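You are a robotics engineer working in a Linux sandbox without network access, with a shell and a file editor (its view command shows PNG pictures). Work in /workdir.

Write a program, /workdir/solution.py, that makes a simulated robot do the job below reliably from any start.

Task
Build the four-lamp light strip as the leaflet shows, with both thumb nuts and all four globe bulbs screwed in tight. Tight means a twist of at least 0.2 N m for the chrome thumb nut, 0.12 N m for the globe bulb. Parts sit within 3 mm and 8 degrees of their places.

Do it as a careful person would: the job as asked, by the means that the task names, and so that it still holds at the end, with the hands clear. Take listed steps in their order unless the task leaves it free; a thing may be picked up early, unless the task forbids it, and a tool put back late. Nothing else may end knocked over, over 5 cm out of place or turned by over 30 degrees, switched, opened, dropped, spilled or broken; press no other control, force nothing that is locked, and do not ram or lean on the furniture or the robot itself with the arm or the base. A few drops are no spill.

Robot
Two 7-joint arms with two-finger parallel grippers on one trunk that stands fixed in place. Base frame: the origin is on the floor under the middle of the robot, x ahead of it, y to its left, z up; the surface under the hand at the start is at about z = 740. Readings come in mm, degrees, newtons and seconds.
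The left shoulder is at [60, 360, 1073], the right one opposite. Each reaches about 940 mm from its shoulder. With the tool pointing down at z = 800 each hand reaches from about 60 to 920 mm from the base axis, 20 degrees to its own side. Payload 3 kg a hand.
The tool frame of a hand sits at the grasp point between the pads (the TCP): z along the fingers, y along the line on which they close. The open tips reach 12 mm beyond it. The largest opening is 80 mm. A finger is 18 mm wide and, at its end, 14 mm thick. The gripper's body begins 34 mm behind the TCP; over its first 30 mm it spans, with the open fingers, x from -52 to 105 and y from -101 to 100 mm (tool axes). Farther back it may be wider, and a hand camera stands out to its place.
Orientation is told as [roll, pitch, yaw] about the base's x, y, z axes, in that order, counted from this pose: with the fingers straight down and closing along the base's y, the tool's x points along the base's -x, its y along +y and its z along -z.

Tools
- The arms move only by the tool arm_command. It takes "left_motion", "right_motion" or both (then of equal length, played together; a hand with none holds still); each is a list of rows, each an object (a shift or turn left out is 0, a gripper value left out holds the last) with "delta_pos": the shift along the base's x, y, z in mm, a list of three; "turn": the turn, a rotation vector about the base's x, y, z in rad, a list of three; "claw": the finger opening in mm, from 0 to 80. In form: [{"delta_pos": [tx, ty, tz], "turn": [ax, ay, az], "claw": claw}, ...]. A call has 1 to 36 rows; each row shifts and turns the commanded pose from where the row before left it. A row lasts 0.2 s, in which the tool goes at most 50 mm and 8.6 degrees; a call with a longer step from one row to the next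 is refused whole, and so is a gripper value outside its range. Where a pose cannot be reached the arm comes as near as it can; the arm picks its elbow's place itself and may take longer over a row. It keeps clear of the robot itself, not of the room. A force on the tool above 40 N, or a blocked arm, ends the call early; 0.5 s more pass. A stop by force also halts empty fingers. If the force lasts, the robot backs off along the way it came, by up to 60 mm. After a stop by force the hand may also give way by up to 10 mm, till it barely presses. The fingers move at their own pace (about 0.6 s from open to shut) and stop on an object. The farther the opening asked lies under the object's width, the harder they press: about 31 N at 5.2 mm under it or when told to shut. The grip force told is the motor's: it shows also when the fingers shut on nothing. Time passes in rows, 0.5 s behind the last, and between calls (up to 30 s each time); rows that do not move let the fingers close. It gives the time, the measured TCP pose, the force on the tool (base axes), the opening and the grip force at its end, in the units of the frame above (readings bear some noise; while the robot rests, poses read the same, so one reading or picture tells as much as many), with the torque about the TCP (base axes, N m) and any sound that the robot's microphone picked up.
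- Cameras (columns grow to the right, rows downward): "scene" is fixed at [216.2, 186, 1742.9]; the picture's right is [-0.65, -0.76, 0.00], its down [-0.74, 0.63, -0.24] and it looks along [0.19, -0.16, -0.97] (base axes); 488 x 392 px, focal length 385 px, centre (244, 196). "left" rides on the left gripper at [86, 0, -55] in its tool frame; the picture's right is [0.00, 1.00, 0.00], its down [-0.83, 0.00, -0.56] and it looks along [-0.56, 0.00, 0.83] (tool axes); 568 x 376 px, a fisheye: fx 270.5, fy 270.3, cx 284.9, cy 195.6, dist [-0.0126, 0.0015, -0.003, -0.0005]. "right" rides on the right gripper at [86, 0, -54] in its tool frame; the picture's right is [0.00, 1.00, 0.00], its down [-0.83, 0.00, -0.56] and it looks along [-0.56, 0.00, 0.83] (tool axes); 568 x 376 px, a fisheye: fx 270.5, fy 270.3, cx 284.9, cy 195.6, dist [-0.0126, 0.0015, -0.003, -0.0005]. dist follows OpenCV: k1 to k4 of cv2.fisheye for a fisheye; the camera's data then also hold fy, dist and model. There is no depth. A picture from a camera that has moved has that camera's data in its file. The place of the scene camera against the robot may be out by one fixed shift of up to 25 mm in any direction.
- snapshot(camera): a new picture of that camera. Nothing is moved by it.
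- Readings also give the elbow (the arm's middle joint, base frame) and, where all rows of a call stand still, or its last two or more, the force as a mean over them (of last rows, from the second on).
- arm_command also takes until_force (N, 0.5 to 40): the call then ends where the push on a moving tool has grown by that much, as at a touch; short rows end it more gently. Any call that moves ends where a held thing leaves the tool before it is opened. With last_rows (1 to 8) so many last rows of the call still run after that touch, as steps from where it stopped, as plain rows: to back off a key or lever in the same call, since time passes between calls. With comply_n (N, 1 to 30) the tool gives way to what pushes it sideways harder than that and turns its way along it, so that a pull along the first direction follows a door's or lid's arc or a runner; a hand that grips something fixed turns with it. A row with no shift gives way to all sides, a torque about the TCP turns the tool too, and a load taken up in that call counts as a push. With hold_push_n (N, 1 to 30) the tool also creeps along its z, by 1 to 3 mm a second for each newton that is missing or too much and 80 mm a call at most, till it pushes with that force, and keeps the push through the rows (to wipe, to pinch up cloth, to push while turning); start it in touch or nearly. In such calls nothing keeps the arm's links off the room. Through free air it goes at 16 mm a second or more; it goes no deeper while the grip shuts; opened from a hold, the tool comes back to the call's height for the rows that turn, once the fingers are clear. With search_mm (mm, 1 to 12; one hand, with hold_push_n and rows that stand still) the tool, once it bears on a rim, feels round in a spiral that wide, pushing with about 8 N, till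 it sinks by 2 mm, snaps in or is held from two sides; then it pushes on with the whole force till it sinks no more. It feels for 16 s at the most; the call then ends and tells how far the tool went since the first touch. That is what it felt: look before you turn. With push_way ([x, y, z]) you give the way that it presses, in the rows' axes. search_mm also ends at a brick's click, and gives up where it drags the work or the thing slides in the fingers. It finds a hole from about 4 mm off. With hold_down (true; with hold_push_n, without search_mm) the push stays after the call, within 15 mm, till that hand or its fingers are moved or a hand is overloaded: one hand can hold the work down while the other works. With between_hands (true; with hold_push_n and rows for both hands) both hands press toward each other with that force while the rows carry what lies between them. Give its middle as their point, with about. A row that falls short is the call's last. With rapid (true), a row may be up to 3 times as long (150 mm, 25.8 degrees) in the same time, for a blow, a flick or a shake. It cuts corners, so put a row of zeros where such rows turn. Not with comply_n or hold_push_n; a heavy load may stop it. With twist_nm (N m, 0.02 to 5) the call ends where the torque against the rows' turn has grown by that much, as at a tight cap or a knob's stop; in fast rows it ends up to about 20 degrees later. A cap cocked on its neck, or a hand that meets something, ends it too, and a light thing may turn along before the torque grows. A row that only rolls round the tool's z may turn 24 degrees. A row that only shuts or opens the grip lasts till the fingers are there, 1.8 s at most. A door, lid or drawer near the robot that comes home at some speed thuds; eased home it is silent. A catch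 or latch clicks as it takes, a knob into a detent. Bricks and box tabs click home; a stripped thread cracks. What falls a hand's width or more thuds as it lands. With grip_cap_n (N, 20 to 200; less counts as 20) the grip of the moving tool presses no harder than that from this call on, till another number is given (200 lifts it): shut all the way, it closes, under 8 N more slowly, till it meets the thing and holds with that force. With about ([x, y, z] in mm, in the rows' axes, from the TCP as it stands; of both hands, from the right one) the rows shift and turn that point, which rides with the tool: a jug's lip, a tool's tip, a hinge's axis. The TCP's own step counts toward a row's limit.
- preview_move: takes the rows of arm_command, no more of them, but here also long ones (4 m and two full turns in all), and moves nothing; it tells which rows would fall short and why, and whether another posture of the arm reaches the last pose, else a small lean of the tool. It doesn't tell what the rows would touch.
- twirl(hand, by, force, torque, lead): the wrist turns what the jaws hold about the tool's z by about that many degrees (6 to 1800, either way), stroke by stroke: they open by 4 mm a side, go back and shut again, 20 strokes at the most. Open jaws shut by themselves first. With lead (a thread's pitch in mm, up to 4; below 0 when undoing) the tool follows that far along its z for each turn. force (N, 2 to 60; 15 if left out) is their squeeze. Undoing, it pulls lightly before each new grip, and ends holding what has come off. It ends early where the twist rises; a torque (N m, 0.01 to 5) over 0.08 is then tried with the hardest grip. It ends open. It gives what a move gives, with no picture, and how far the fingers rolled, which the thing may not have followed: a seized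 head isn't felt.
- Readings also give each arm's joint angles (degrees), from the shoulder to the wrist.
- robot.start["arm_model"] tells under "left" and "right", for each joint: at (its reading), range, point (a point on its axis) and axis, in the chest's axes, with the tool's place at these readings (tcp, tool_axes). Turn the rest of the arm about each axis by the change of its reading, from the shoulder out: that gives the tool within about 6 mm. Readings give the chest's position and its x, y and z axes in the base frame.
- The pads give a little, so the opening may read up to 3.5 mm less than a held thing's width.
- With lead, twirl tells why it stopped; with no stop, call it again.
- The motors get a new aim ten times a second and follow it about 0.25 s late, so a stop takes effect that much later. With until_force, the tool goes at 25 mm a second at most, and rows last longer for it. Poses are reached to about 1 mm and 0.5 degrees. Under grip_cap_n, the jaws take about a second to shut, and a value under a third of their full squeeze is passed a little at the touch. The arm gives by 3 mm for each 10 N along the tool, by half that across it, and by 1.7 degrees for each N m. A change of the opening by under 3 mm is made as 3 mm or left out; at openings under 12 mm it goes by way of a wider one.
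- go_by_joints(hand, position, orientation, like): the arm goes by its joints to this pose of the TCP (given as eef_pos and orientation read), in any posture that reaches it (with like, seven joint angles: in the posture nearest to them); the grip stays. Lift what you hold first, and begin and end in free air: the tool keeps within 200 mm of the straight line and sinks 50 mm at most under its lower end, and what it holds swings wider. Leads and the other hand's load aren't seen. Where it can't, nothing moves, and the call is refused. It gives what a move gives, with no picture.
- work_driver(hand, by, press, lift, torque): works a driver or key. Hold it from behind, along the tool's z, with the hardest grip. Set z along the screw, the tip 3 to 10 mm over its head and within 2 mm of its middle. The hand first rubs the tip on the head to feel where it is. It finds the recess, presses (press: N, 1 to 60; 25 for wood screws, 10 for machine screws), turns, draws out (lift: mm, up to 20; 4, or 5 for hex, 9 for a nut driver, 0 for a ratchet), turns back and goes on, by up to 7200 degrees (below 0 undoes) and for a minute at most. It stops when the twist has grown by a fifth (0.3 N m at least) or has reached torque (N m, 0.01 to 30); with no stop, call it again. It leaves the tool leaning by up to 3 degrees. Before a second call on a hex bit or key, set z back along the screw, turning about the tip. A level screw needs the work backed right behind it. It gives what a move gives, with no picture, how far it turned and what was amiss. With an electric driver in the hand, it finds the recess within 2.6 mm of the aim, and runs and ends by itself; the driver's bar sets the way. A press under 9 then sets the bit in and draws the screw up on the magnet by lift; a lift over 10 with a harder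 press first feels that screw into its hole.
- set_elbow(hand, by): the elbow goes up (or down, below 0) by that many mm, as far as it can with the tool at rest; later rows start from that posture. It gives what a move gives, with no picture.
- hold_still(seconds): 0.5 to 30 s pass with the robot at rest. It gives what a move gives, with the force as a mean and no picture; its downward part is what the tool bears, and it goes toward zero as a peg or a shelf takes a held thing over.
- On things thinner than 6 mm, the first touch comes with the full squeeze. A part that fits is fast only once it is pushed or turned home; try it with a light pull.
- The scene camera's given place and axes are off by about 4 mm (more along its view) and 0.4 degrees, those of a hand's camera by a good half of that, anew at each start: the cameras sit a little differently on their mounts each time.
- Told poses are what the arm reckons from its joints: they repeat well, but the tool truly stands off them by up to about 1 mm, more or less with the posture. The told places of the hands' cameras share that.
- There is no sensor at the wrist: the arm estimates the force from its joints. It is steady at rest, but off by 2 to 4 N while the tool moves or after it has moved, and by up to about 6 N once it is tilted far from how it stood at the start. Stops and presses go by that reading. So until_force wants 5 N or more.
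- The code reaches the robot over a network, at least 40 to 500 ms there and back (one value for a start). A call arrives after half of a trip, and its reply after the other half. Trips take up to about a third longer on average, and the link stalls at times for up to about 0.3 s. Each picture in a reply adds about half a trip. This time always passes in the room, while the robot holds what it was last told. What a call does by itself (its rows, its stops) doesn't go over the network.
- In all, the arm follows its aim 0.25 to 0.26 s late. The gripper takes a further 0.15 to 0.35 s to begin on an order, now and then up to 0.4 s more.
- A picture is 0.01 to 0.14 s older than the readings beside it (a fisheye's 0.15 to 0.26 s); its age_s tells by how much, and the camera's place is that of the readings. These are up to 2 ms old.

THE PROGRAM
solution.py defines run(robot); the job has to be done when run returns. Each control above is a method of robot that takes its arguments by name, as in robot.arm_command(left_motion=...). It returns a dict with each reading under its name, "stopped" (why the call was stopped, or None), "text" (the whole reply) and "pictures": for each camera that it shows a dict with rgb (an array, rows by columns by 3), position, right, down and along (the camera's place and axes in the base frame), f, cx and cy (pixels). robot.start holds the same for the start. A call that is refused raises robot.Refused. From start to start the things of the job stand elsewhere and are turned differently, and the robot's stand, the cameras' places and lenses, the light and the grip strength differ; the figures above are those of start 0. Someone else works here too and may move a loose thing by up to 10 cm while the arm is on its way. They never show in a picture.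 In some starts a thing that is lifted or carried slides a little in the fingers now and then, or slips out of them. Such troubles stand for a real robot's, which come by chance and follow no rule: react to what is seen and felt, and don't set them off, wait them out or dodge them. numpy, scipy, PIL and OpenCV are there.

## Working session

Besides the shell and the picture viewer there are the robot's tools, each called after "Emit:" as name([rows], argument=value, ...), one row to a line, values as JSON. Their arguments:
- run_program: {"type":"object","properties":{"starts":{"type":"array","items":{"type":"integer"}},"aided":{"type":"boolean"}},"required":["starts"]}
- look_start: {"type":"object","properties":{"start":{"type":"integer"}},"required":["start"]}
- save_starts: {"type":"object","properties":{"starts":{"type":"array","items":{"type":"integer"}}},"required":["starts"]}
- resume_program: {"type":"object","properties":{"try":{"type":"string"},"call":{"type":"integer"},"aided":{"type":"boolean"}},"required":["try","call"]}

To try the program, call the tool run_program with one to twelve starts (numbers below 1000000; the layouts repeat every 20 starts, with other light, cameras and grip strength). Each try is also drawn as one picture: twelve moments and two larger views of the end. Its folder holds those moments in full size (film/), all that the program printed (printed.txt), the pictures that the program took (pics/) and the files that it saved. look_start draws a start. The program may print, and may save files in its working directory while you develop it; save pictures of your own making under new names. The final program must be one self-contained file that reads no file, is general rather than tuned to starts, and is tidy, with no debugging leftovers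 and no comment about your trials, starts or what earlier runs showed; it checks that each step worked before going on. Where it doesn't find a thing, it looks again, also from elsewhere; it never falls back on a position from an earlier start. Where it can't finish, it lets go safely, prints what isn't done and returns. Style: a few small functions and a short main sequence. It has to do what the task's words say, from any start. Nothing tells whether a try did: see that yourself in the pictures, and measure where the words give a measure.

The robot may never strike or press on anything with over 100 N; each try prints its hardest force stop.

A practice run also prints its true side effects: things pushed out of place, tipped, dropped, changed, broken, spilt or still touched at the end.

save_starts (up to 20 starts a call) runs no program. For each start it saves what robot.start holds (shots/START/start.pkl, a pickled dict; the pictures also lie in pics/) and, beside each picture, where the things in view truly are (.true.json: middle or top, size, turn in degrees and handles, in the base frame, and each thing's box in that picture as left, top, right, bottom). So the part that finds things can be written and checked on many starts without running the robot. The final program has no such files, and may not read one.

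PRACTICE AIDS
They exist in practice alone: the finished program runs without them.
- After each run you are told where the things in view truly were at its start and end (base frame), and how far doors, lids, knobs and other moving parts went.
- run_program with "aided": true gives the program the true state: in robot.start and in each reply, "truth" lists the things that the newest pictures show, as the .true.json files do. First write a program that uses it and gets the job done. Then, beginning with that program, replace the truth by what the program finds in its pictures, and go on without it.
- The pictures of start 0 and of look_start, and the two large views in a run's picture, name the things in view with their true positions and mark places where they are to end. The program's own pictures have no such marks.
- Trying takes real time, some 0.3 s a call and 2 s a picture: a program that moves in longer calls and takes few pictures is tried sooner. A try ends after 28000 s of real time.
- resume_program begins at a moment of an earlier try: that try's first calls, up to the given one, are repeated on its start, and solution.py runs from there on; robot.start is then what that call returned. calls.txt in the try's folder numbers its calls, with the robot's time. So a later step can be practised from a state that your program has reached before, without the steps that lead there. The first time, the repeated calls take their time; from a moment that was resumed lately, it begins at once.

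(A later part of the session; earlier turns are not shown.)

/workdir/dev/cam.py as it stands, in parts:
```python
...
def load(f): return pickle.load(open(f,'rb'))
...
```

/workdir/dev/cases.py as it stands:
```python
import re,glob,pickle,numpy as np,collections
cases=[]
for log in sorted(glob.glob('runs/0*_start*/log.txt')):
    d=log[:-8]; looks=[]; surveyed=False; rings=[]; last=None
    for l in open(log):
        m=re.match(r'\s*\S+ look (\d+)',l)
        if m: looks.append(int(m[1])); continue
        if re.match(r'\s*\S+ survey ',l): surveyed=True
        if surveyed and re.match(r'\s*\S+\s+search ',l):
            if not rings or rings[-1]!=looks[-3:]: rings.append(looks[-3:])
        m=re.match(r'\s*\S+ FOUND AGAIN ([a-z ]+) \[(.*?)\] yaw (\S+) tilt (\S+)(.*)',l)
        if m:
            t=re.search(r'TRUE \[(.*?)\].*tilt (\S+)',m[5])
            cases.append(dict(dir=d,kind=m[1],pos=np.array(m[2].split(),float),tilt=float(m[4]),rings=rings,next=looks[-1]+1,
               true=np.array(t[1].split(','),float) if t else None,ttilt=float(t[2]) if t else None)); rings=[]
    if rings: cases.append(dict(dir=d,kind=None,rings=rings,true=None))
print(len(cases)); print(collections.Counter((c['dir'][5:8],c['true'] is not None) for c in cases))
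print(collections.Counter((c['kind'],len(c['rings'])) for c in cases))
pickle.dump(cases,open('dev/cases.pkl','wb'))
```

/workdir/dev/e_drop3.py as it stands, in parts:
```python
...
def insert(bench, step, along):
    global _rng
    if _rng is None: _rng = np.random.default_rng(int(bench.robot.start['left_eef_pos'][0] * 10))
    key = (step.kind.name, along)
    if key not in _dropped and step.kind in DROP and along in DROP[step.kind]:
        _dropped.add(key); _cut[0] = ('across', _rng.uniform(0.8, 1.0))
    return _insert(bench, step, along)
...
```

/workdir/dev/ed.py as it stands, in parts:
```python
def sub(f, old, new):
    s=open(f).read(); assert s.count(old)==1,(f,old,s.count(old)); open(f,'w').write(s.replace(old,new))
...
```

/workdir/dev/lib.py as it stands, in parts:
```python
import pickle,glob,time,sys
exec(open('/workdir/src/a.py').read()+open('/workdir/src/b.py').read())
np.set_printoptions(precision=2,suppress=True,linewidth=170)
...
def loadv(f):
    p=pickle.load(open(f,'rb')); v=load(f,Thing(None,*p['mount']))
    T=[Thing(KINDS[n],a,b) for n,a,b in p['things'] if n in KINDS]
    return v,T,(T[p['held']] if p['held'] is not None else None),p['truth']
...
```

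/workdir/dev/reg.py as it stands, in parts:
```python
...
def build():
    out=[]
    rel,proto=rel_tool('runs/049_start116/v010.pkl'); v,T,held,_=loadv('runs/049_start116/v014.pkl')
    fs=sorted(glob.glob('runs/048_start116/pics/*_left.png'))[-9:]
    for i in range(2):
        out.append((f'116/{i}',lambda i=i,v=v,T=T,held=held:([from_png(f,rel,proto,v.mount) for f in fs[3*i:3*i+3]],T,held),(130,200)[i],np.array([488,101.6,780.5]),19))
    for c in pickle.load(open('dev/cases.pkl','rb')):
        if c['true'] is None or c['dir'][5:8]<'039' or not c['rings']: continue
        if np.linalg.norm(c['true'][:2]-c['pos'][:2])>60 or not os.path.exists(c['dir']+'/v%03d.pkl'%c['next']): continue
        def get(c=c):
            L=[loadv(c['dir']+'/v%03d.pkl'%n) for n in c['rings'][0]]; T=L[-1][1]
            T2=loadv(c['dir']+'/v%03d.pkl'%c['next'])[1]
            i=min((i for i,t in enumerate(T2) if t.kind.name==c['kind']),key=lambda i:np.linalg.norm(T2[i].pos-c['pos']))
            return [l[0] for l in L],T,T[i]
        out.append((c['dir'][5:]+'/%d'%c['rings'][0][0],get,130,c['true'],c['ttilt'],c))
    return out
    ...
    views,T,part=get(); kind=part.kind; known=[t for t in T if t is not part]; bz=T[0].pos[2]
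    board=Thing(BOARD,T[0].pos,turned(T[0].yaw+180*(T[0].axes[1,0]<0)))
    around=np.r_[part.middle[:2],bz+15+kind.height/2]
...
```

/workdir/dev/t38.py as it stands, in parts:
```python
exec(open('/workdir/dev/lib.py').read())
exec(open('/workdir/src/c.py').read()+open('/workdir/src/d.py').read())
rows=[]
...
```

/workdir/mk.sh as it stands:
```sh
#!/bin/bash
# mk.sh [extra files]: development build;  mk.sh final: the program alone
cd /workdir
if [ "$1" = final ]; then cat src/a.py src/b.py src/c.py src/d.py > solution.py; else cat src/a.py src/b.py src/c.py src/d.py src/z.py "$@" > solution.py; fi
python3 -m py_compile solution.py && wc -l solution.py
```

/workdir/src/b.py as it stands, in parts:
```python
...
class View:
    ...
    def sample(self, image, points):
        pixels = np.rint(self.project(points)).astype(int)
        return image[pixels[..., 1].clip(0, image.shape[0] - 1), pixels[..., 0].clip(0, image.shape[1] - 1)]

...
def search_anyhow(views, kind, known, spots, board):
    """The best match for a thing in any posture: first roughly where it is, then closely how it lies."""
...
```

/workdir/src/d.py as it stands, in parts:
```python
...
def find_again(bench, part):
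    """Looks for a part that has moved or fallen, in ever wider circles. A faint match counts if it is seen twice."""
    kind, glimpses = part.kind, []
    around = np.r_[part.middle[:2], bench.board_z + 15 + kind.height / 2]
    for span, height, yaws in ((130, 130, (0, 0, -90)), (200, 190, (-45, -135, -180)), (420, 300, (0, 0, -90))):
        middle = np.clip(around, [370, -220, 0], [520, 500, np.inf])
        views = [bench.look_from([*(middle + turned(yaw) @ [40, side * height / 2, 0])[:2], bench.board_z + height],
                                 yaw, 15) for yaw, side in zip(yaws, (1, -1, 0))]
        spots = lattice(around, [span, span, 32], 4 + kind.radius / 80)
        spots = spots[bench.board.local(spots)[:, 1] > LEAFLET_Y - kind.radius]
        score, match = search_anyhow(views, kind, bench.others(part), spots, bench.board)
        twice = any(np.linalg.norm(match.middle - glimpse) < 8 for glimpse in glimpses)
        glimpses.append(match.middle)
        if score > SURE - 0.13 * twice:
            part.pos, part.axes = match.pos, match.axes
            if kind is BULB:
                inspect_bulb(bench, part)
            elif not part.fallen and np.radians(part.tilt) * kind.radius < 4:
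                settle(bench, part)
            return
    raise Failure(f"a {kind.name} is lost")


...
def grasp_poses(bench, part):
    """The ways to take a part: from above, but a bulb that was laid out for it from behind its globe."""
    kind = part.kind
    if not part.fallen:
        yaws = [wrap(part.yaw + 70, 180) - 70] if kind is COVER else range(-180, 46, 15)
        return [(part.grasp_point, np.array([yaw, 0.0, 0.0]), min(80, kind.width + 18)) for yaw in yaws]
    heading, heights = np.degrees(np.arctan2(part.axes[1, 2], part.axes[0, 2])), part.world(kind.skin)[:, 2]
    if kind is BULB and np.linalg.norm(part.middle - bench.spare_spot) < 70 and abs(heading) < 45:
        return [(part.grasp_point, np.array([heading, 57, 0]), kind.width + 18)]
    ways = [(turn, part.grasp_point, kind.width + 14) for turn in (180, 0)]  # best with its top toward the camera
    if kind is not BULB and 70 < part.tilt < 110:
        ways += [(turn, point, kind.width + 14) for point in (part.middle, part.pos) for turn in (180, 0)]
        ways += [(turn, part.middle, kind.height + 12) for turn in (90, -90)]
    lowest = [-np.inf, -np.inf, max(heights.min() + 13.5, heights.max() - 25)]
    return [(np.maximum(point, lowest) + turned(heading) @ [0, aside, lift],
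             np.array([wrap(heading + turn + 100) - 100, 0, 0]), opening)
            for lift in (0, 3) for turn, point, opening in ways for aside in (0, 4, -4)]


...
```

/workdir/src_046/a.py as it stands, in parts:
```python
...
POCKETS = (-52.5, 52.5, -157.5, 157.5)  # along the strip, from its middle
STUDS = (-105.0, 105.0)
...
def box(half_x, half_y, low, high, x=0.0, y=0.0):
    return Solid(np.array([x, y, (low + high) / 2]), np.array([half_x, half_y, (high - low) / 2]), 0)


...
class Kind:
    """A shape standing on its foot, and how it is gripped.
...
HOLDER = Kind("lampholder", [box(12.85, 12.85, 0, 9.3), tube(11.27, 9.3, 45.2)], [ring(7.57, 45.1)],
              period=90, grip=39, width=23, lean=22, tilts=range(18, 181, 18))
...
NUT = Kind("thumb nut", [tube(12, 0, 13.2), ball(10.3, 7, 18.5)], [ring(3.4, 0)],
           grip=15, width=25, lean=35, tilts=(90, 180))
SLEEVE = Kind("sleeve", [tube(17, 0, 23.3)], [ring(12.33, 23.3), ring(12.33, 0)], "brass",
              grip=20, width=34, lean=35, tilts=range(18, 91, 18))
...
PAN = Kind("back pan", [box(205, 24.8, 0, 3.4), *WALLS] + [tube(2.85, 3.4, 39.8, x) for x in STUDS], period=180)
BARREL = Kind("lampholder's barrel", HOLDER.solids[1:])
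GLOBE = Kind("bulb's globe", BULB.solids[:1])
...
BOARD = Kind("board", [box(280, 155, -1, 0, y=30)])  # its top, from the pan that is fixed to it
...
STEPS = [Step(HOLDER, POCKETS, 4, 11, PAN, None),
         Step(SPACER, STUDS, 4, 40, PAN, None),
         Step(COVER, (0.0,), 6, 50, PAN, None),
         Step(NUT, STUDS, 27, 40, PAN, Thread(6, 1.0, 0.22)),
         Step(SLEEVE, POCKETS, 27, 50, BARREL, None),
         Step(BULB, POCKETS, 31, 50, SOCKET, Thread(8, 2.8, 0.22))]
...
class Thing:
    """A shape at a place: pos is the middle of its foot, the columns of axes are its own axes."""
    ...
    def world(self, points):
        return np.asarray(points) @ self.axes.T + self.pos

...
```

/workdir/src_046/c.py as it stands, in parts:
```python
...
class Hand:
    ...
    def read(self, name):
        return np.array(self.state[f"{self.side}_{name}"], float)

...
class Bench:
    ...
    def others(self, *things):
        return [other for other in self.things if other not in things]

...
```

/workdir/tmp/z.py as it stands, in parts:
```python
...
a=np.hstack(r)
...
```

View /tmp/m.png

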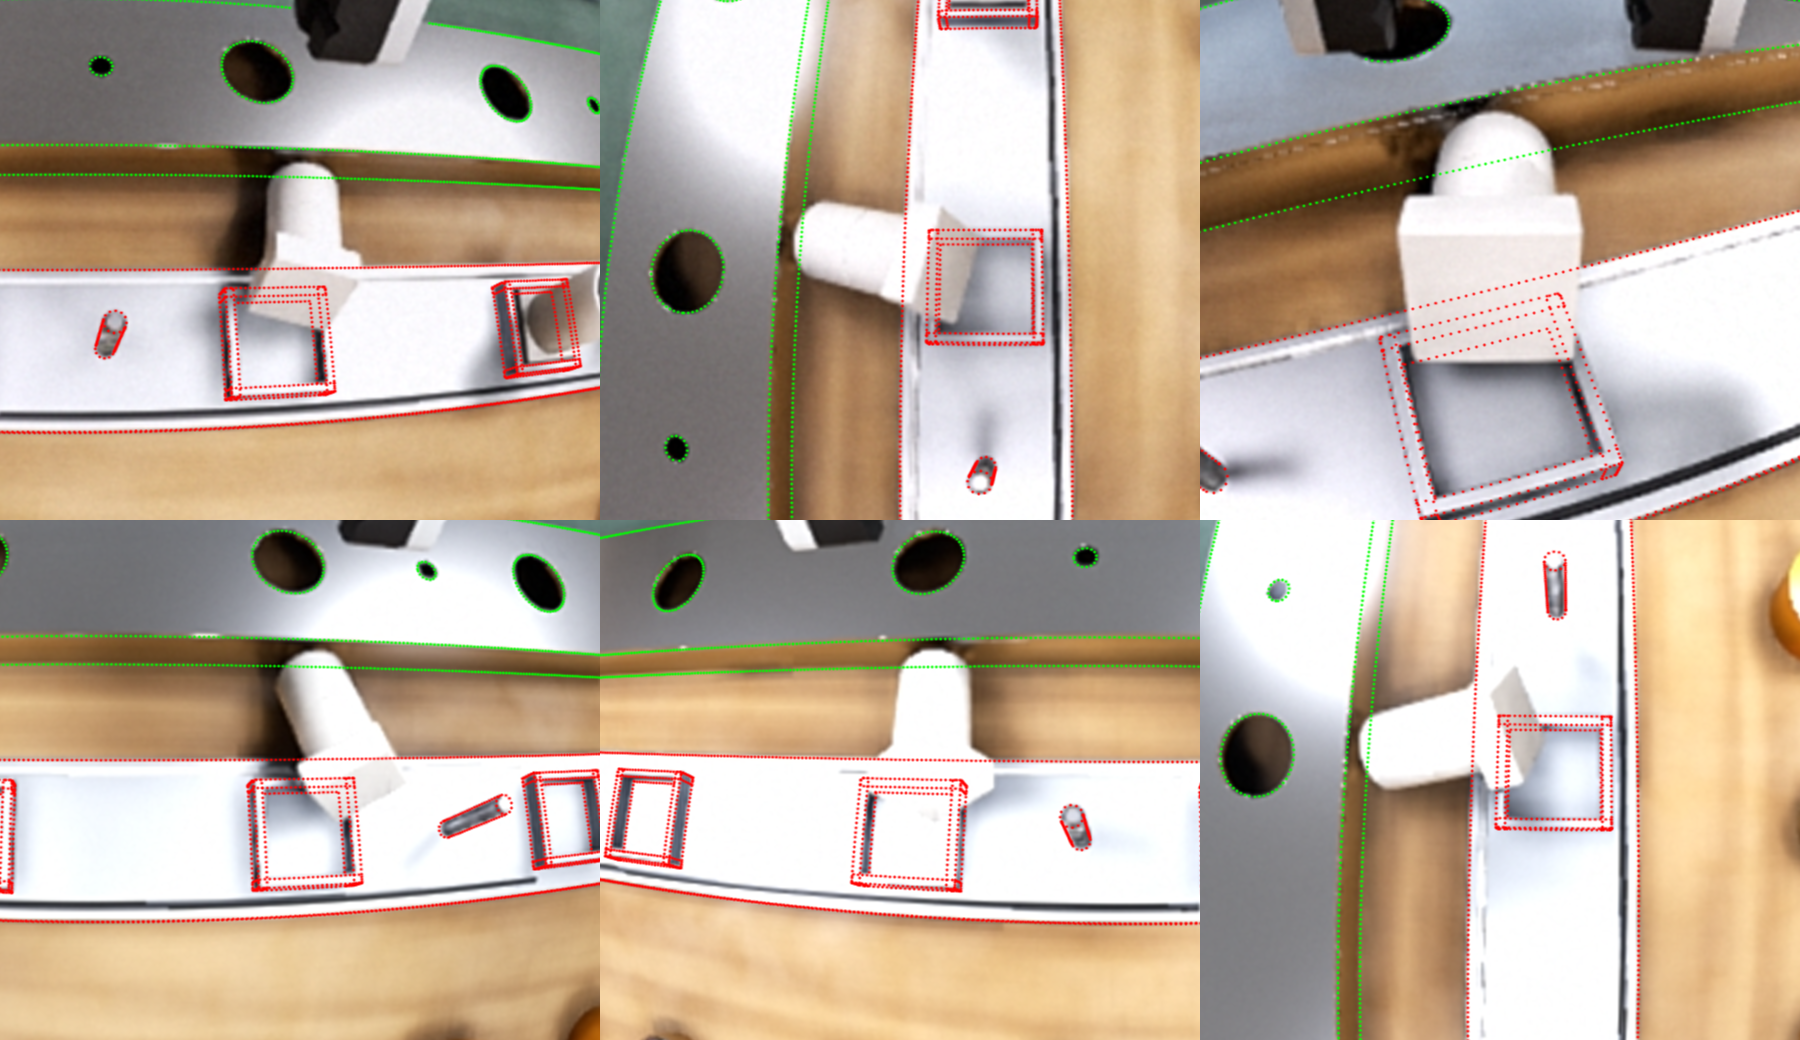

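```bash
cd /workdir && cat > dev/t45.py <<'E'
exec(open('/workdir/dev/lib.py').read())
for d,n in (('050_start2',31),('050_start3',17),('050_start2',29),('050_start2',34),('050_start2',5)):
    v,T,_,_=loadv(f'runs/{d}/v{n:03d}.pkl'); pan=T[0] if T else None
    if pan is None: continue
    ys=np.arange(-26,26.1,0.5)
    for z in (4.5,):
        g=[v.sample(v.rgb,pan.world(np.c_[np.linspace(-25,25,20),np.full(20,y),np.full(20,z)])).mean() for y in ys]
        print(d,n,'yaw %.0f'%pan.yaw,[(float(y),int(x)) for y,x in zip(ys,g) if 18<abs(y)<24.5])
v,T,_,_=loadv('runs/050_start2/v034.pkl'); pan=T[0]
print([(int(x),int(min(v.sample(v.rgb,pan.world([[x,y,4.5] for y in np.arange(19,23.5,.5)])).mean(1)))) for x in range(-200,201,10)])
E
python3 dev/t45.py; grep -h "left the tool" runs/0[2-5]*/log.txt | cut -c1-90 | head -40
```

```text
050_start2 31 yaw 90 [(-24.0, 226), (-23.5, 243), (-23.0, 249), (-22.5, 251), (-22.0, 249), (-21.5, 247), (-21.0, 246), (-20.5, 245), (-20.0, 245), (-19.5, 247), (-19.0, 250), (-18.5, 251), (18.5, 232), (19.0, 201), (19.5, 162), (20.0, 124), (20.5, 101), (21.0, 105), (21.5, 135), (22.0, 179), (22.5, 217), (23.0, 237), (23.5, 244), (24.0, 236)]
050_start3 17 yaw 90 [(-24.0, 235), (-23.5, 248), (-23.0, 251), (-22.5, 252), (-22.0, 251), (-21.5, 249), (-21.0, 248), (-20.5, 240), (-20.0, 238), (-19.5, 237), (-19.0, 245), (-18.5, 249), (18.5, 228), (19.0, 161), (19.5, 152), (20.0, 92), (20.5, 106), (21.0, 138), (21.5, 180), (22.0, 239), (22.5, 249), (23.0, 253), (23.5, 241), (24.0, 213)]
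050_start2 29 yaw 90 [(-24.0, 235), (-23.5, 246), (-23.0, 248), (-22.5, 248), (-22.0, 245), (-21.5, 238), (-21.0, 230), (-20.5, 221), (-20.0, 221), (-19.5, 227), (-19.0, 236), (-18.5, 242), (18.5, 203), (19.0, 166), (19.5, 117), (20.0, 94), (20.5, 97), (21.0, 127), (21.5, 164), (22.0, 204), (22.5, 227), (23.0, 236), (23.5, 230), (24.0, 210)]
050_start2 34 yaw 90 [(-24.0, 243), (-23.5, 249), (-23.0, 252), (-22.5, 252), (-22.0, 252), (-21.5, 252), (-21.0, 252), (-20.5, 251), (-20.0, 250), (-19.5, 251), (-19.0, 251), (-18.5, 252), (18.5, 230), (19.0, 202), (19.5, 171), (20.0, 153), (20.5, 152), (21.0, 170), (21.5, 196), (22.0, 224), (22.5, 239), (23.0, 245), (23.5, 242), (24.0, 229)]
050_start2 5 yaw 90 [(-24.0, 168), (-23.5, 170), (-23.0, 195), (-22.5, 195), (-22.0, 230), (-21.5, 230), (-21.0, 240), (-20.5, 240), (-20.0, 226), (-19.5, 214), (-19.0, 206), (-18.5, 197), (18.5, 179), (19.0, 119), (19.5, 99), (20.0, 54), (20.5, 68), (21.0, 77), (21.5, 142), (22.0, 187), (22.5, 200), (23.0, 216), (23.5, 215), (24.0, 214)]
[(-200, 219), (-190, 218), (-180, 221), (-170, 210), (-160, 220), (-150, 217), (-140, 128), (-130, 118), (-120, 133), (-110, 122), (-100, 133), (-90, 127), (-80, 132), (-70, 128), (-60, 133), (-50, 127), (-40, 139), (-30, 128), (-20, 139), (-10, 156), (0, 147), (10, 145), (20, 170), (30, 163), (40, 139), (50, 135), (60, 132), (70, 141), (80, 150), (90, 150), (100, 147), (110, 143), (120, 156), (130, 154), (140, 188), (150, 251), (160, 242), (170, 247), (180, 252), (190, 243), (200, 250)]
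 511.3   reply [574.2  46.9 831.8] 44.3 stopped in row 7 (left hand): the held thing left 
 688.0   reply [397.1 -55.9 838.2] 0.0 stopped in row 7 (left hand): the held thing left t
 398.8   reply [318.3 -53.7 845.8] 0.0 stopped in row 9 (left hand): the held thing left t
 477.5   reply [332.1 219.  827.5] 0.0 stopped in row 5 (left hand): the held thing left t
  94.2   reply [444.9 -16.8 830.2] 0.0 stopped in row 7 (left hand): the held thing left t
 846.5   reply [ 396.5 -123.1  830.7] 0.0 stopped in row 7 (left hand): the held thing lef
1284.5   reply [335.1 293.9 851.9] 8.6 stopped in row 6 (left hand): the held thing left t
 166.6   reply [332.8 220.2 829.3] 0.0 stopped in row 4 (left hand): the held thing left t
 725.6   reply [396.  -55.  828.3] 0.0 stopped in row 7 (left hand): the held thing left t
 821.4   reply [397.8 222.8 839.3] 0.0 stopped in row 7 (left hand): the held thing left t
1932.5   reply [ 396.9 -122.7  808.1] 0.0 stopped in row 4 (left hand): the held thing lef
 268.9   reply [573.2  49.4 804.8] 48.0 stopped in row 5 (left hand): the held thing left 
 140.2   reply [ 333.  -119.9  830.7] 0.0 stopped in row 4 (left hand): the held thing lef
 659.2   reply [396.8 -54.6 837.7] 21.0 stopped in row 7 (left hand): the held thing left 
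  85.6   reply [332.4 -55.7 830.7] 0.0 stopped in row 4 (left hand): the held thing left t
  84.9   reply [332.3 -54.3 830.8] 0.0 stopped in row 4 (left hand): the held thing left t
  83.9   reply [331.8 -54.8 830.4] 0.0 stopped in row 4 (left hand): the held thing left t
 554.1   reply [400.1 504.  815.2] 0.0 stopped in row 4 (left hand): the held thing left t
 652.3   reply [ 460.8 -110.6  831.7] 0.0 stopped in row 11 (left hand): the held thing le
1202.2   reply [566.2 391.4 815.7] 0.0 stopped in row 4 (left hand): the held thing left t
1939.5   reply [572.6  48.8 805. ] 0.0 stopped in row 5 (left hand): the held thing left t
```

```bash
cd /workdir && python3 - <<'E'
exec(open('dev/ed.py').read())
sub('src/a.py','''BARREL = Kind(''','''LEADS = Kind("pan's leads", [box(142, 1.2, 3.4, 5.6, 0, y) for y in (20.3, -20.3)])
BARREL = Kind(''')
sub('src/d.py','''    kind, glimpses = part.kind, []
''','''    kind, glimpses, known = part.kind, [], bench.others(part) + [Thing(LEADS, bench.pan.pos, bench.pan.axes)]
''')
sub('src/d.py','search_anyhow(views, kind, bench.others(part), spots, bench.board)','search_anyhow(views, kind, known, spots, bench.board)')
sub('src/d.py','70 < part.tilt < 110','55 < part.tilt < 125')
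sub('dev/reg.py',"    board=Thing(BOARD","    known+=[Thing(LEADS,T[0].pos,T[0].axes)]\n    board=Thing(BOARD")
sub('dev/reg.py',"    for c in pickle.load",'''    for ns,span in (((15,16,17),130),((20,21,22),130),((23,24,25),200)):
        def get(ns=ns):
            L=[loadv('runs/050_start3/v%03d.pkl'%n) for n in ns]; T=L[-1][1]
            return [l[0] for l in L],T,max((t for t in T if t.kind is HOLDER),key=lambda t:t.pos[0])
        out.append((f'050_3/{ns[0]}',get,span,np.array([515,-11,771.]),112))
    for c in pickle.load''')
E
python3 dev/cases.py | head -1; python3 - <<'E'
import pickle,numpy as np
C=[c for c in pickle.load(open('/workdir/dev/cases.pkl','rb')) if c['true'] is not None and c['dir'][5:8]=='050' and c['rings'] and c['true'][0]>430 and abs(c['true'][1]-50)<220]
seen={}; names=['116/0','116/1','050_3/15','050_3/20','050_3/23']
for c in C:
    key=(c['dir'],c['kind'],tuple(np.round(c['true']/6))); seen[key]=seen.get(key,0)+1
    if seen[key]<=2: names.append(c['dir'][5:]+'/%d'%c['rings'][0][0]); print(names[-1],c['kind'],c['true'],c['ttilt'],len(c['rings']))
open('/tmp/sel2','w').write(' '.join(names))
E
echo > dev/var_none.py
(SEL=/tmp/sel2 python3 dev/reg.py dev/var_none.py /tmp/p0 0 2 & SEL=/tmp/sel2 python3 dev/reg.py dev/var_none.py /tmp/p1 1 2; wait); cat /tmp/p0 /tmp/p1 | sort | tee /tmp/pan_a
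```

```text
466
050_start0/10 lampholder [472.  -6. 787.] 0.0 1
050_start0/38 lampholder [ 477. -109.  787.] 0.0 1
050_start0/71 spacer [433. -27. 759.] 90.0 1
050_start0/90 spacer [485. 155. 766.] 0.0 1
050_start1/10 lampholder [515.  -5. 771.] 111.0 2
050_start1/32 lampholder [515. 106. 771.] 111.0 1
050_start1/46 lampholder [ 513. -104.  771.] 112.0 1
050_start1/51 lampholder [ 513. -104.  771.] 112.0 1
050_start2/29 lampholder [514.  95. 771.] 112.0 2
050_start2/37 lampholder [514.  95. 771.] 112.0 1
050_start3/15 lampholder [515. -11. 771.] 112.0 1
050_start4/53 lampholder [ 434. -145.  764.] 92.0 1
050_start4/58 lampholder [ 434. -145.  764.] 92.0 1
050_start4/109 lampholder [438. 207. 766.] 97.0 1
050_start4/133 spacer [466. -47. 766.] 0.0 1
050_start4/166 cover [572.  49. 762.] 0.0 1
050_start5/37 lampholder [484. 103. 779.] 0.0 1
050_start5/61 lampholder [512. 207. 772.] 114.0 2
050_start5/102 spacer [475. 150. 766.] 0.0 1
050_3/15 lampholder 0.30 1.2 -1.6 110 112 38 515.0 -11.0 771.0
050_3/20 lampholder 0.46 0.5 -1.5 111 112 40 515.0 -11.0 771.0
050_3/23 lampholder 0.35 0.5 -1.2 111 112 76 515.0 -11.0 771.0
050_start0/10 lampholder 0.51 0.4 -2.0 1 0 36 472.0 -6.0 787.0
050_start0/38 lampholder 0.44 0.6 -2.0 0 0 43 477.0 -109.0 787.0
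050_start0/71 spacer 0.68 0.3 -1.6 90 90 13 433.0 -27.0 759.0
050_start0/90 spacer 0.82 0.3 -1.4 1 0 14 485.0 155.0 766.0
050_start1/10 lampholder 0.50 1.0 -1.3 110 111 45 515.0 -5.0 771.0
050_start1/32 lampholder 0.54 0.6 -1.5 110 111 54 515.0 106.0 771.0
050_start1/46 lampholder 0.58 0.8 -1.4 111 112 52 513.0 -104.0 771.0
050_start1/51 lampholder 0.50 0.6 -0.9 112 112 58 513.0 -104.0 771.0
050_start2/29 lampholder 0.59 1.0 -1.3 111 112 49 514.0 95.0 771.0
050_start2/37 lampholder 0.53 0.9 -1.4 111 112 58 514.0 95.0 771.0
050_start4/109 lampholder 0.57 0.6 -0.5 97 97 51 438.0 207.0 766.0
050_start4/133 spacer 0.74 0.7 -0.4 1 0 19 466.0 -47.0 766.0
050_start4/166 cover 0.66 0.3 -0.3 0 0 48 572.0 49.0 762.0
050_start4/53 lampholder 0.68 1.1 -0.5 91 92 51 434.0 -145.0 764.0
050_start4/58 lampholder 0.64 0.9 -0.3 91 92 53 434.0 -145.0 764.0
050_start5/102 spacer 0.71 0.8 -1.9 4 0 19 475.0 150.0 766.0
050_start5/37 lampholder 0.54 0.3 -1.4 1 0 52 484.0 103.0 779.0
050_start5/61 lampholder 0.57 0.6 -1.8 114 114 51 512.0 207.0 772.0
116/0 lampholder 0.42 0.0 -0.2 19 19 41 488.0 101.6 780.5
116/1 lampholder 0.38 0.5 0.2 21 19 72 488.0 101.6 780.5
```

```bash
cd /workdir && cat > dev/c_drop3.py <<'E'
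DROP = {HOLDER: POCKETS[:3], NUT: STUDS, SLEEVE: POCKETS}
del STEPS[5:]
E
sed -i "s/uniform(0.8, 1.0)/uniform(0.85, 1.0)/" dev/e_drop3.py
# keep the printed output short: details are in log.txt
cat > dev/quiet.py <<'E'
_log = log
def log(*a, loud=False): _log(*a, loud=loud and a[0] in ('FAILED',))
E
./mk.sh dev/c_drop3.py dev/e_drop3.py dev/quiet.py
```

```text
1262 solution.py
```

Emit:
run_program(starts=[1,2,3,6], aided=true)

```text
start 1: the program ran to its end; ended at 1946 s after 692 calls; force stops 1, the hardest at 44 N; side effects: lb bulb on the floor; picture: runs/051_start1/film.png
truly, at the start (base frame, mm): porcelain lampholder middle [333.0, 220.0, 775.0], turned -90.0 degrees; brass lamp sleeve middle [397.0, 222.0, 764.0], turned -90.0 degrees; porcelain lampholder middle [333.0, 155.0, 775.0], turned -90.0 degrees; brass lamp sleeve middle [397.0, 155.0, 764.0], turned -90.0 degrees; porcelain lampholder middle [333.0, -55.0, 775.0], turned -90.0 degrees; brass lamp sleeve middle [397.0, -55.0, 764.0], turned -90.0 degrees; porcelain lampholder middle [333.0, -120.0, 775.0], turned -90.0 degrees; brass lamp sleeve middle [397.0, -122.0, 764.0], turned -90.0 degrees; black spacer middle [333.0, 85.0, 762.0], turned -90.0 degrees; black spacer middle [333.0, 15.0, 762.0], turned -90.0 degrees; chrome lamp cover middle [573.0, 50.0, 762.0], turned -90.0 degrees; chrome thumb nut middle [397.0, 85.0, 761.0], turned -90.0 degrees; chrome thumb nut middle [397.0, 15.0, 761.0], turned -90.0 degrees; globe bulb middle [335.0, 295.0, 789.0], turned -90.0 degrees; globe bulb middle [419.0, 295.0, 789.0], turned -90.0 degrees; globe bulb middle [335.0, -195.0, 789.0], turned -90.0 degrees
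truly, at the end (base frame, mm): porcelain lampholder middle [392.0, 348.0, 775.0], turned 14.0 degrees; brass lamp sleeve middle [311.0, 547.0, 764.0], turned -72.0 degrees; porcelain lampholder middle [438.0, 403.0, 784.0], turned 6.0 degrees; brass lamp sleeve middle [406.0, 283.0, 764.0], turned -96.0 degrees; porcelain lampholder middle [479.0, -60.0, 763.0], turned 128.0 degrees; brass lamp sleeve middle [400.0, 251.0, 764.0], turned -85.0 degrees; black spacer middle [449.0, 371.0, 775.0], turned -103.0 degrees; chrome lamp cover middle [438.0, 93.0, 772.0], turned -75.0 degrees; chrome thumb nut middle [332.0, 481.0, 761.0], turned -72.0 degrees; chrome thumb nut middle [410.0, 375.0, 764.0], turned -158.0 degrees; globe bulb middle [357.0, 193.0, 790.0], turned -75.0 degrees; globe bulb middle [221.0, 525.0, 20.0], turned -127.0 degrees; lamp parts board middle [398.0, 465.0, 755.0], turned -72.0 degrees; lamp back pan middle [421.0, 473.0, 778.0], turned -74.0 degrees; light strip leaflet middle [760.0, -64.0, 873.0], turned -90.0 degrees
1912 FAILED a sleeve is lost

start 2: the program ran to its end; ended at 2050 s after 891 calls; force stops 3, the hardest at 62 N; side effects: none; picture: runs/051_start2/film.png
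truly, at the start (base frame, mm): porcelain lampholder middle [333.0, 220.0, 775.0], turned -90.0 degrees; brass lamp sleeve middle [397.0, 222.0, 764.0], turned -90.0 degrees; porcelain lampholder middle [333.0, 155.0, 775.0], turned -90.0 degrees; brass lamp sleeve middle [397.0, 155.0, 764.0], turned -90.0 degrees; porcelain lampholder middle [333.0, -55.0, 775.0], turned -90.0 degrees; brass lamp sleeve middle [397.0, -55.0, 764.0], turned -90.0 degrees; porcelain lampholder middle [333.0, -120.0, 775.0], turned -90.0 degrees; brass lamp sleeve middle [397.0, -122.0, 764.0], turned -90.0 degrees; black spacer middle [333.0, 85.0, 762.0], turned -90.0 degrees; black spacer middle [333.0, 15.0, 762.0], turned -90.0 degrees; chrome lamp cover middle [573.0, 50.0, 762.0], turned -90.0 degrees; chrome thumb nut middle [397.0, 85.0, 761.0], turned -90.0 degrees; chrome thumb nut middle [397.0, 15.0, 761.0], turned -90.0 degrees; globe bulb middle [335.0, 295.0, 789.0], turned -90.0 degrees; globe bulb middle [419.0, 295.0, 789.0], turned -90.0 degrees; globe bulb middle [335.0, -195.0, 789.0], turned -90.0 degrees
truly, at the end (base frame, mm): porcelain lampholder middle [486.0, 207.0, 779.0], turned 180.0 degrees; brass lamp sleeve middle [486.0, 206.0, 791.0], turned -127.0 degrees; porcelain lampholder middle [486.0, 102.0, 779.0], turned 90.0 degrees; brass lamp sleeve middle [486.0, 101.0, 791.0], turned -54.0 degrees; porcelain lampholder middle [485.0, -3.0, 779.0], turned -90.0 degrees; brass lamp sleeve middle [484.0, -3.0, 791.0], turned -124.0 degrees; porcelain lampholder middle [485.0, -108.0, 779.0], turned -90.0 degrees; brass lamp sleeve middle [485.0, -108.0, 791.0], turned -1.0 degrees; chrome lamp cover middle [486.0, 49.0, 768.0], turned -90.0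 degrees; chrome thumb nut middle [486.0, 155.0, 794.0], turned -9.0 degrees; chrome thumb nut middle [485.0, -55.0, 794.0], turned -55.0 degrees; globe bulb middle [335.0, 295.0, 789.0], turned -90.0 degrees; globe bulb middle [388.0, 500.0, 760.0], turned -90.0 degrees; globe bulb middle [335.0, -195.0, 789.0], turned -90.0 degrees; globe bulb middle [419.0, -195.0, 789.0], turned -90.0 degrees; lamp parts board middle [455.0, 50.0, 755.0], turned -90.0 degrees

start 3: the program ran to its end; ended at 1036 s after 421 calls; force stops 0; side effects: lb nut on the floor; picture: runs/051_start3/film.png
truly, at the start (base frame, mm): porcelain lampholder middle [333.0, 220.0, 775.0], turned -90.0 degrees; brass lamp sleeve middle [397.0, 222.0, 764.0], turned -90.0 degrees; porcelain lampholder middle [333.0, 155.0, 775.0], turned -90.0 degrees; brass lamp sleeve middle [397.0, 155.0, 764.0], turned -90.0 degrees; porcelain lampholder middle [333.0, -55.0, 775.0], turned -90.0 degrees; brass lamp sleeve middle [397.0, -55.0, 764.0], turned -90.0 degrees; porcelain lampholder middle [333.0, -120.0, 775.0], turned -90.0 degrees; brass lamp sleeve middle [397.0, -122.0, 764.0], turned -90.0 degrees; black spacer middle [333.0, 85.0, 762.0], turned -90.0 degrees; black spacer middle [333.0, 15.0, 762.0], turned -90.0 degrees; chrome lamp cover middle [573.0, 50.0, 762.0], turned -90.0 degrees; chrome thumb nut middle [397.0, 85.0, 761.0], turned -90.0 degrees; chrome thumb nut middle [397.0, 15.0, 761.0], turned -90.0 degrees; globe bulb middle [335.0, 295.0, 789.0], turned -90.0 degrees; globe bulb middle [419.0, 295.0, 789.0], turned -90.0 degrees; globe bulb middle [335.0, -195.0, 789.0], turned -90.0 degrees
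truly, at the end (base frame, mm): porcelain lampholder middle [485.0, 207.0, 779.0], turned 179.0 degrees; brass lamp sleeve middle [397.0, 222.0, 764.0], turned -90.0 degrees; porcelain lampholder middle [485.0, 102.0, 779.0], turned -90.0 degrees; brass lamp sleeve middle [397.0, 155.0, 764.0], turned -90.0 degrees; porcelain lampholder middle [485.0, -3.0, 779.0], turned 91.0 degrees; brass lamp sleeve middle [397.0, -55.0, 764.0], turned -90.0 degrees; porcelain lampholder middle [485.0, -108.0, 779.0], turned -90.0 degrees; brass lamp sleeve middle [397.0, -122.0, 764.0], turned -90.0 degrees; chrome lamp cover middle [485.0, 50.0, 768.0], turned -90.0 degrees; chrome thumb nut middle [397.0, 85.0, 761.0], turned -90.0 degrees; chrome thumb nut middle [-2.0, 1371.0, 12.0], turned 138.0 degrees; globe bulb middle [335.0, 295.0, 789.0], turned -90.0 degrees; globe bulb middle [419.0, 295.0, 789.0], turned -90.0 degrees; globe bulb middle [335.0, -195.0, 789.0], turned -90.0 degrees; globe bulb middle [419.0, -195.0, 789.0], turned -90.0 degrees; red pajama shorts middle [739.0, 460.0, 773.0], its own corners (two of the hem, then the upper outer ends) [[693.0, 471.0, 741.0], [702.0, 341.0, 741.0], [807.0, 342.0, 746.0], [832.0, 490.0, 742.0]], the middle of its top edge [759.0, 385.0, 741.0], 18% lying open
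1002 FAILED a thumb nut is lost

start 6: the program ran to its end; ended at 2155 s after 908 calls; force stops 0; side effects: none; picture: runs/051_start6/film.png
truly, at the start (base frame, mm): porcelain lampholder middle [333.0, 220.0, 775.0], turned -90.0 degrees; brass lamp sleeve middle [397.0, 222.0, 764.0], turned -90.0 degrees; porcelain lampholder middle [333.0, 155.0, 775.0], turned -90.0 degrees; brass lamp sleeve middle [397.0, 155.0, 764.0], turned -90.0 degrees; porcelain lampholder middle [333.0, -55.0, 775.0], turned -90.0 degrees; brass lamp sleeve middle [397.0, -55.0, 764.0], turned -90.0 degrees; porcelain lampholder middle [333.0, -120.0, 775.0], turned -90.0 degrees; brass lamp sleeve middle [397.0, -122.0, 764.0], turned -90.0 degrees; black spacer middle [333.0, 85.0, 762.0], turned -90.0 degrees; black spacer middle [333.0, 15.0, 762.0], turned -90.0 degrees; chrome lamp cover middle [573.0, 50.0, 762.0], turned -90.0 degrees; chrome thumb nut middle [397.0, 85.0, 761.0], turned -90.0 degrees; chrome thumb nut middle [397.0, 15.0, 761.0], turned -90.0 degrees; globe bulb middle [335.0, 295.0, 789.0], turned -90.0 degrees; globe bulb middle [419.0, 295.0, 789.0], turned -90.0 degrees; globe bulb middle [335.0, -195.0, 789.0], turned -90.0 degrees
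truly, at the end (base frame, mm): porcelain lampholder middle [486.0, 207.0, 779.0], turned 180.0 degrees; brass lamp sleeve middle [399.0, 221.0, 764.0], turned -90.0 degrees; porcelain lampholder middle [487.0, 102.0, 779.0], turned -90.0 degrees; brass lamp sleeve middle [488.0, 102.0, 791.0], turned -142.0 degrees; porcelain lampholder middle [488.0, -3.0, 779.0], turned -90.0 degrees; brass lamp sleeve middle [488.0, -3.0, 791.0], turned 83.0 degrees; porcelain lampholder middle [488.0, -107.0, 779.0], turned -90.0 degrees; brass lamp sleeve middle [479.0, 502.0, 752.0], turned 128.0 degrees; chrome lamp cover middle [487.0, 49.0, 768.0], turned -89.0 degrees; chrome thumb nut middle [486.0, 155.0, 794.0], turned 38.0 degrees; chrome thumb nut middle [488.0, -55.0, 794.0], turned -85.0 degrees; globe bulb middle [336.0, 294.0, 789.0], turned -90.0 degrees; globe bulb middle [420.0, 294.0, 789.0], turned -90.0 degrees; globe bulb middle [339.0, -196.0, 789.0], turned -90.0 degrees; globe bulb middle [388.0, 501.0, 760.0], turned -112.0 degrees; red pajama shorts middle [739.0, 460.0, 773.0], its own corners (two of the hem, then the upper outer ends) [[693.0, 471.0, 741.0], [702.0, 341.0, 741.0], [807.0, 342.0, 746.0], [832.0, 490.0, 742.0]], the middle of its top edge [759.0, 385.0, 741.0], 18% lying open
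2135 FAILED a sleeve doesn't go into its place
```

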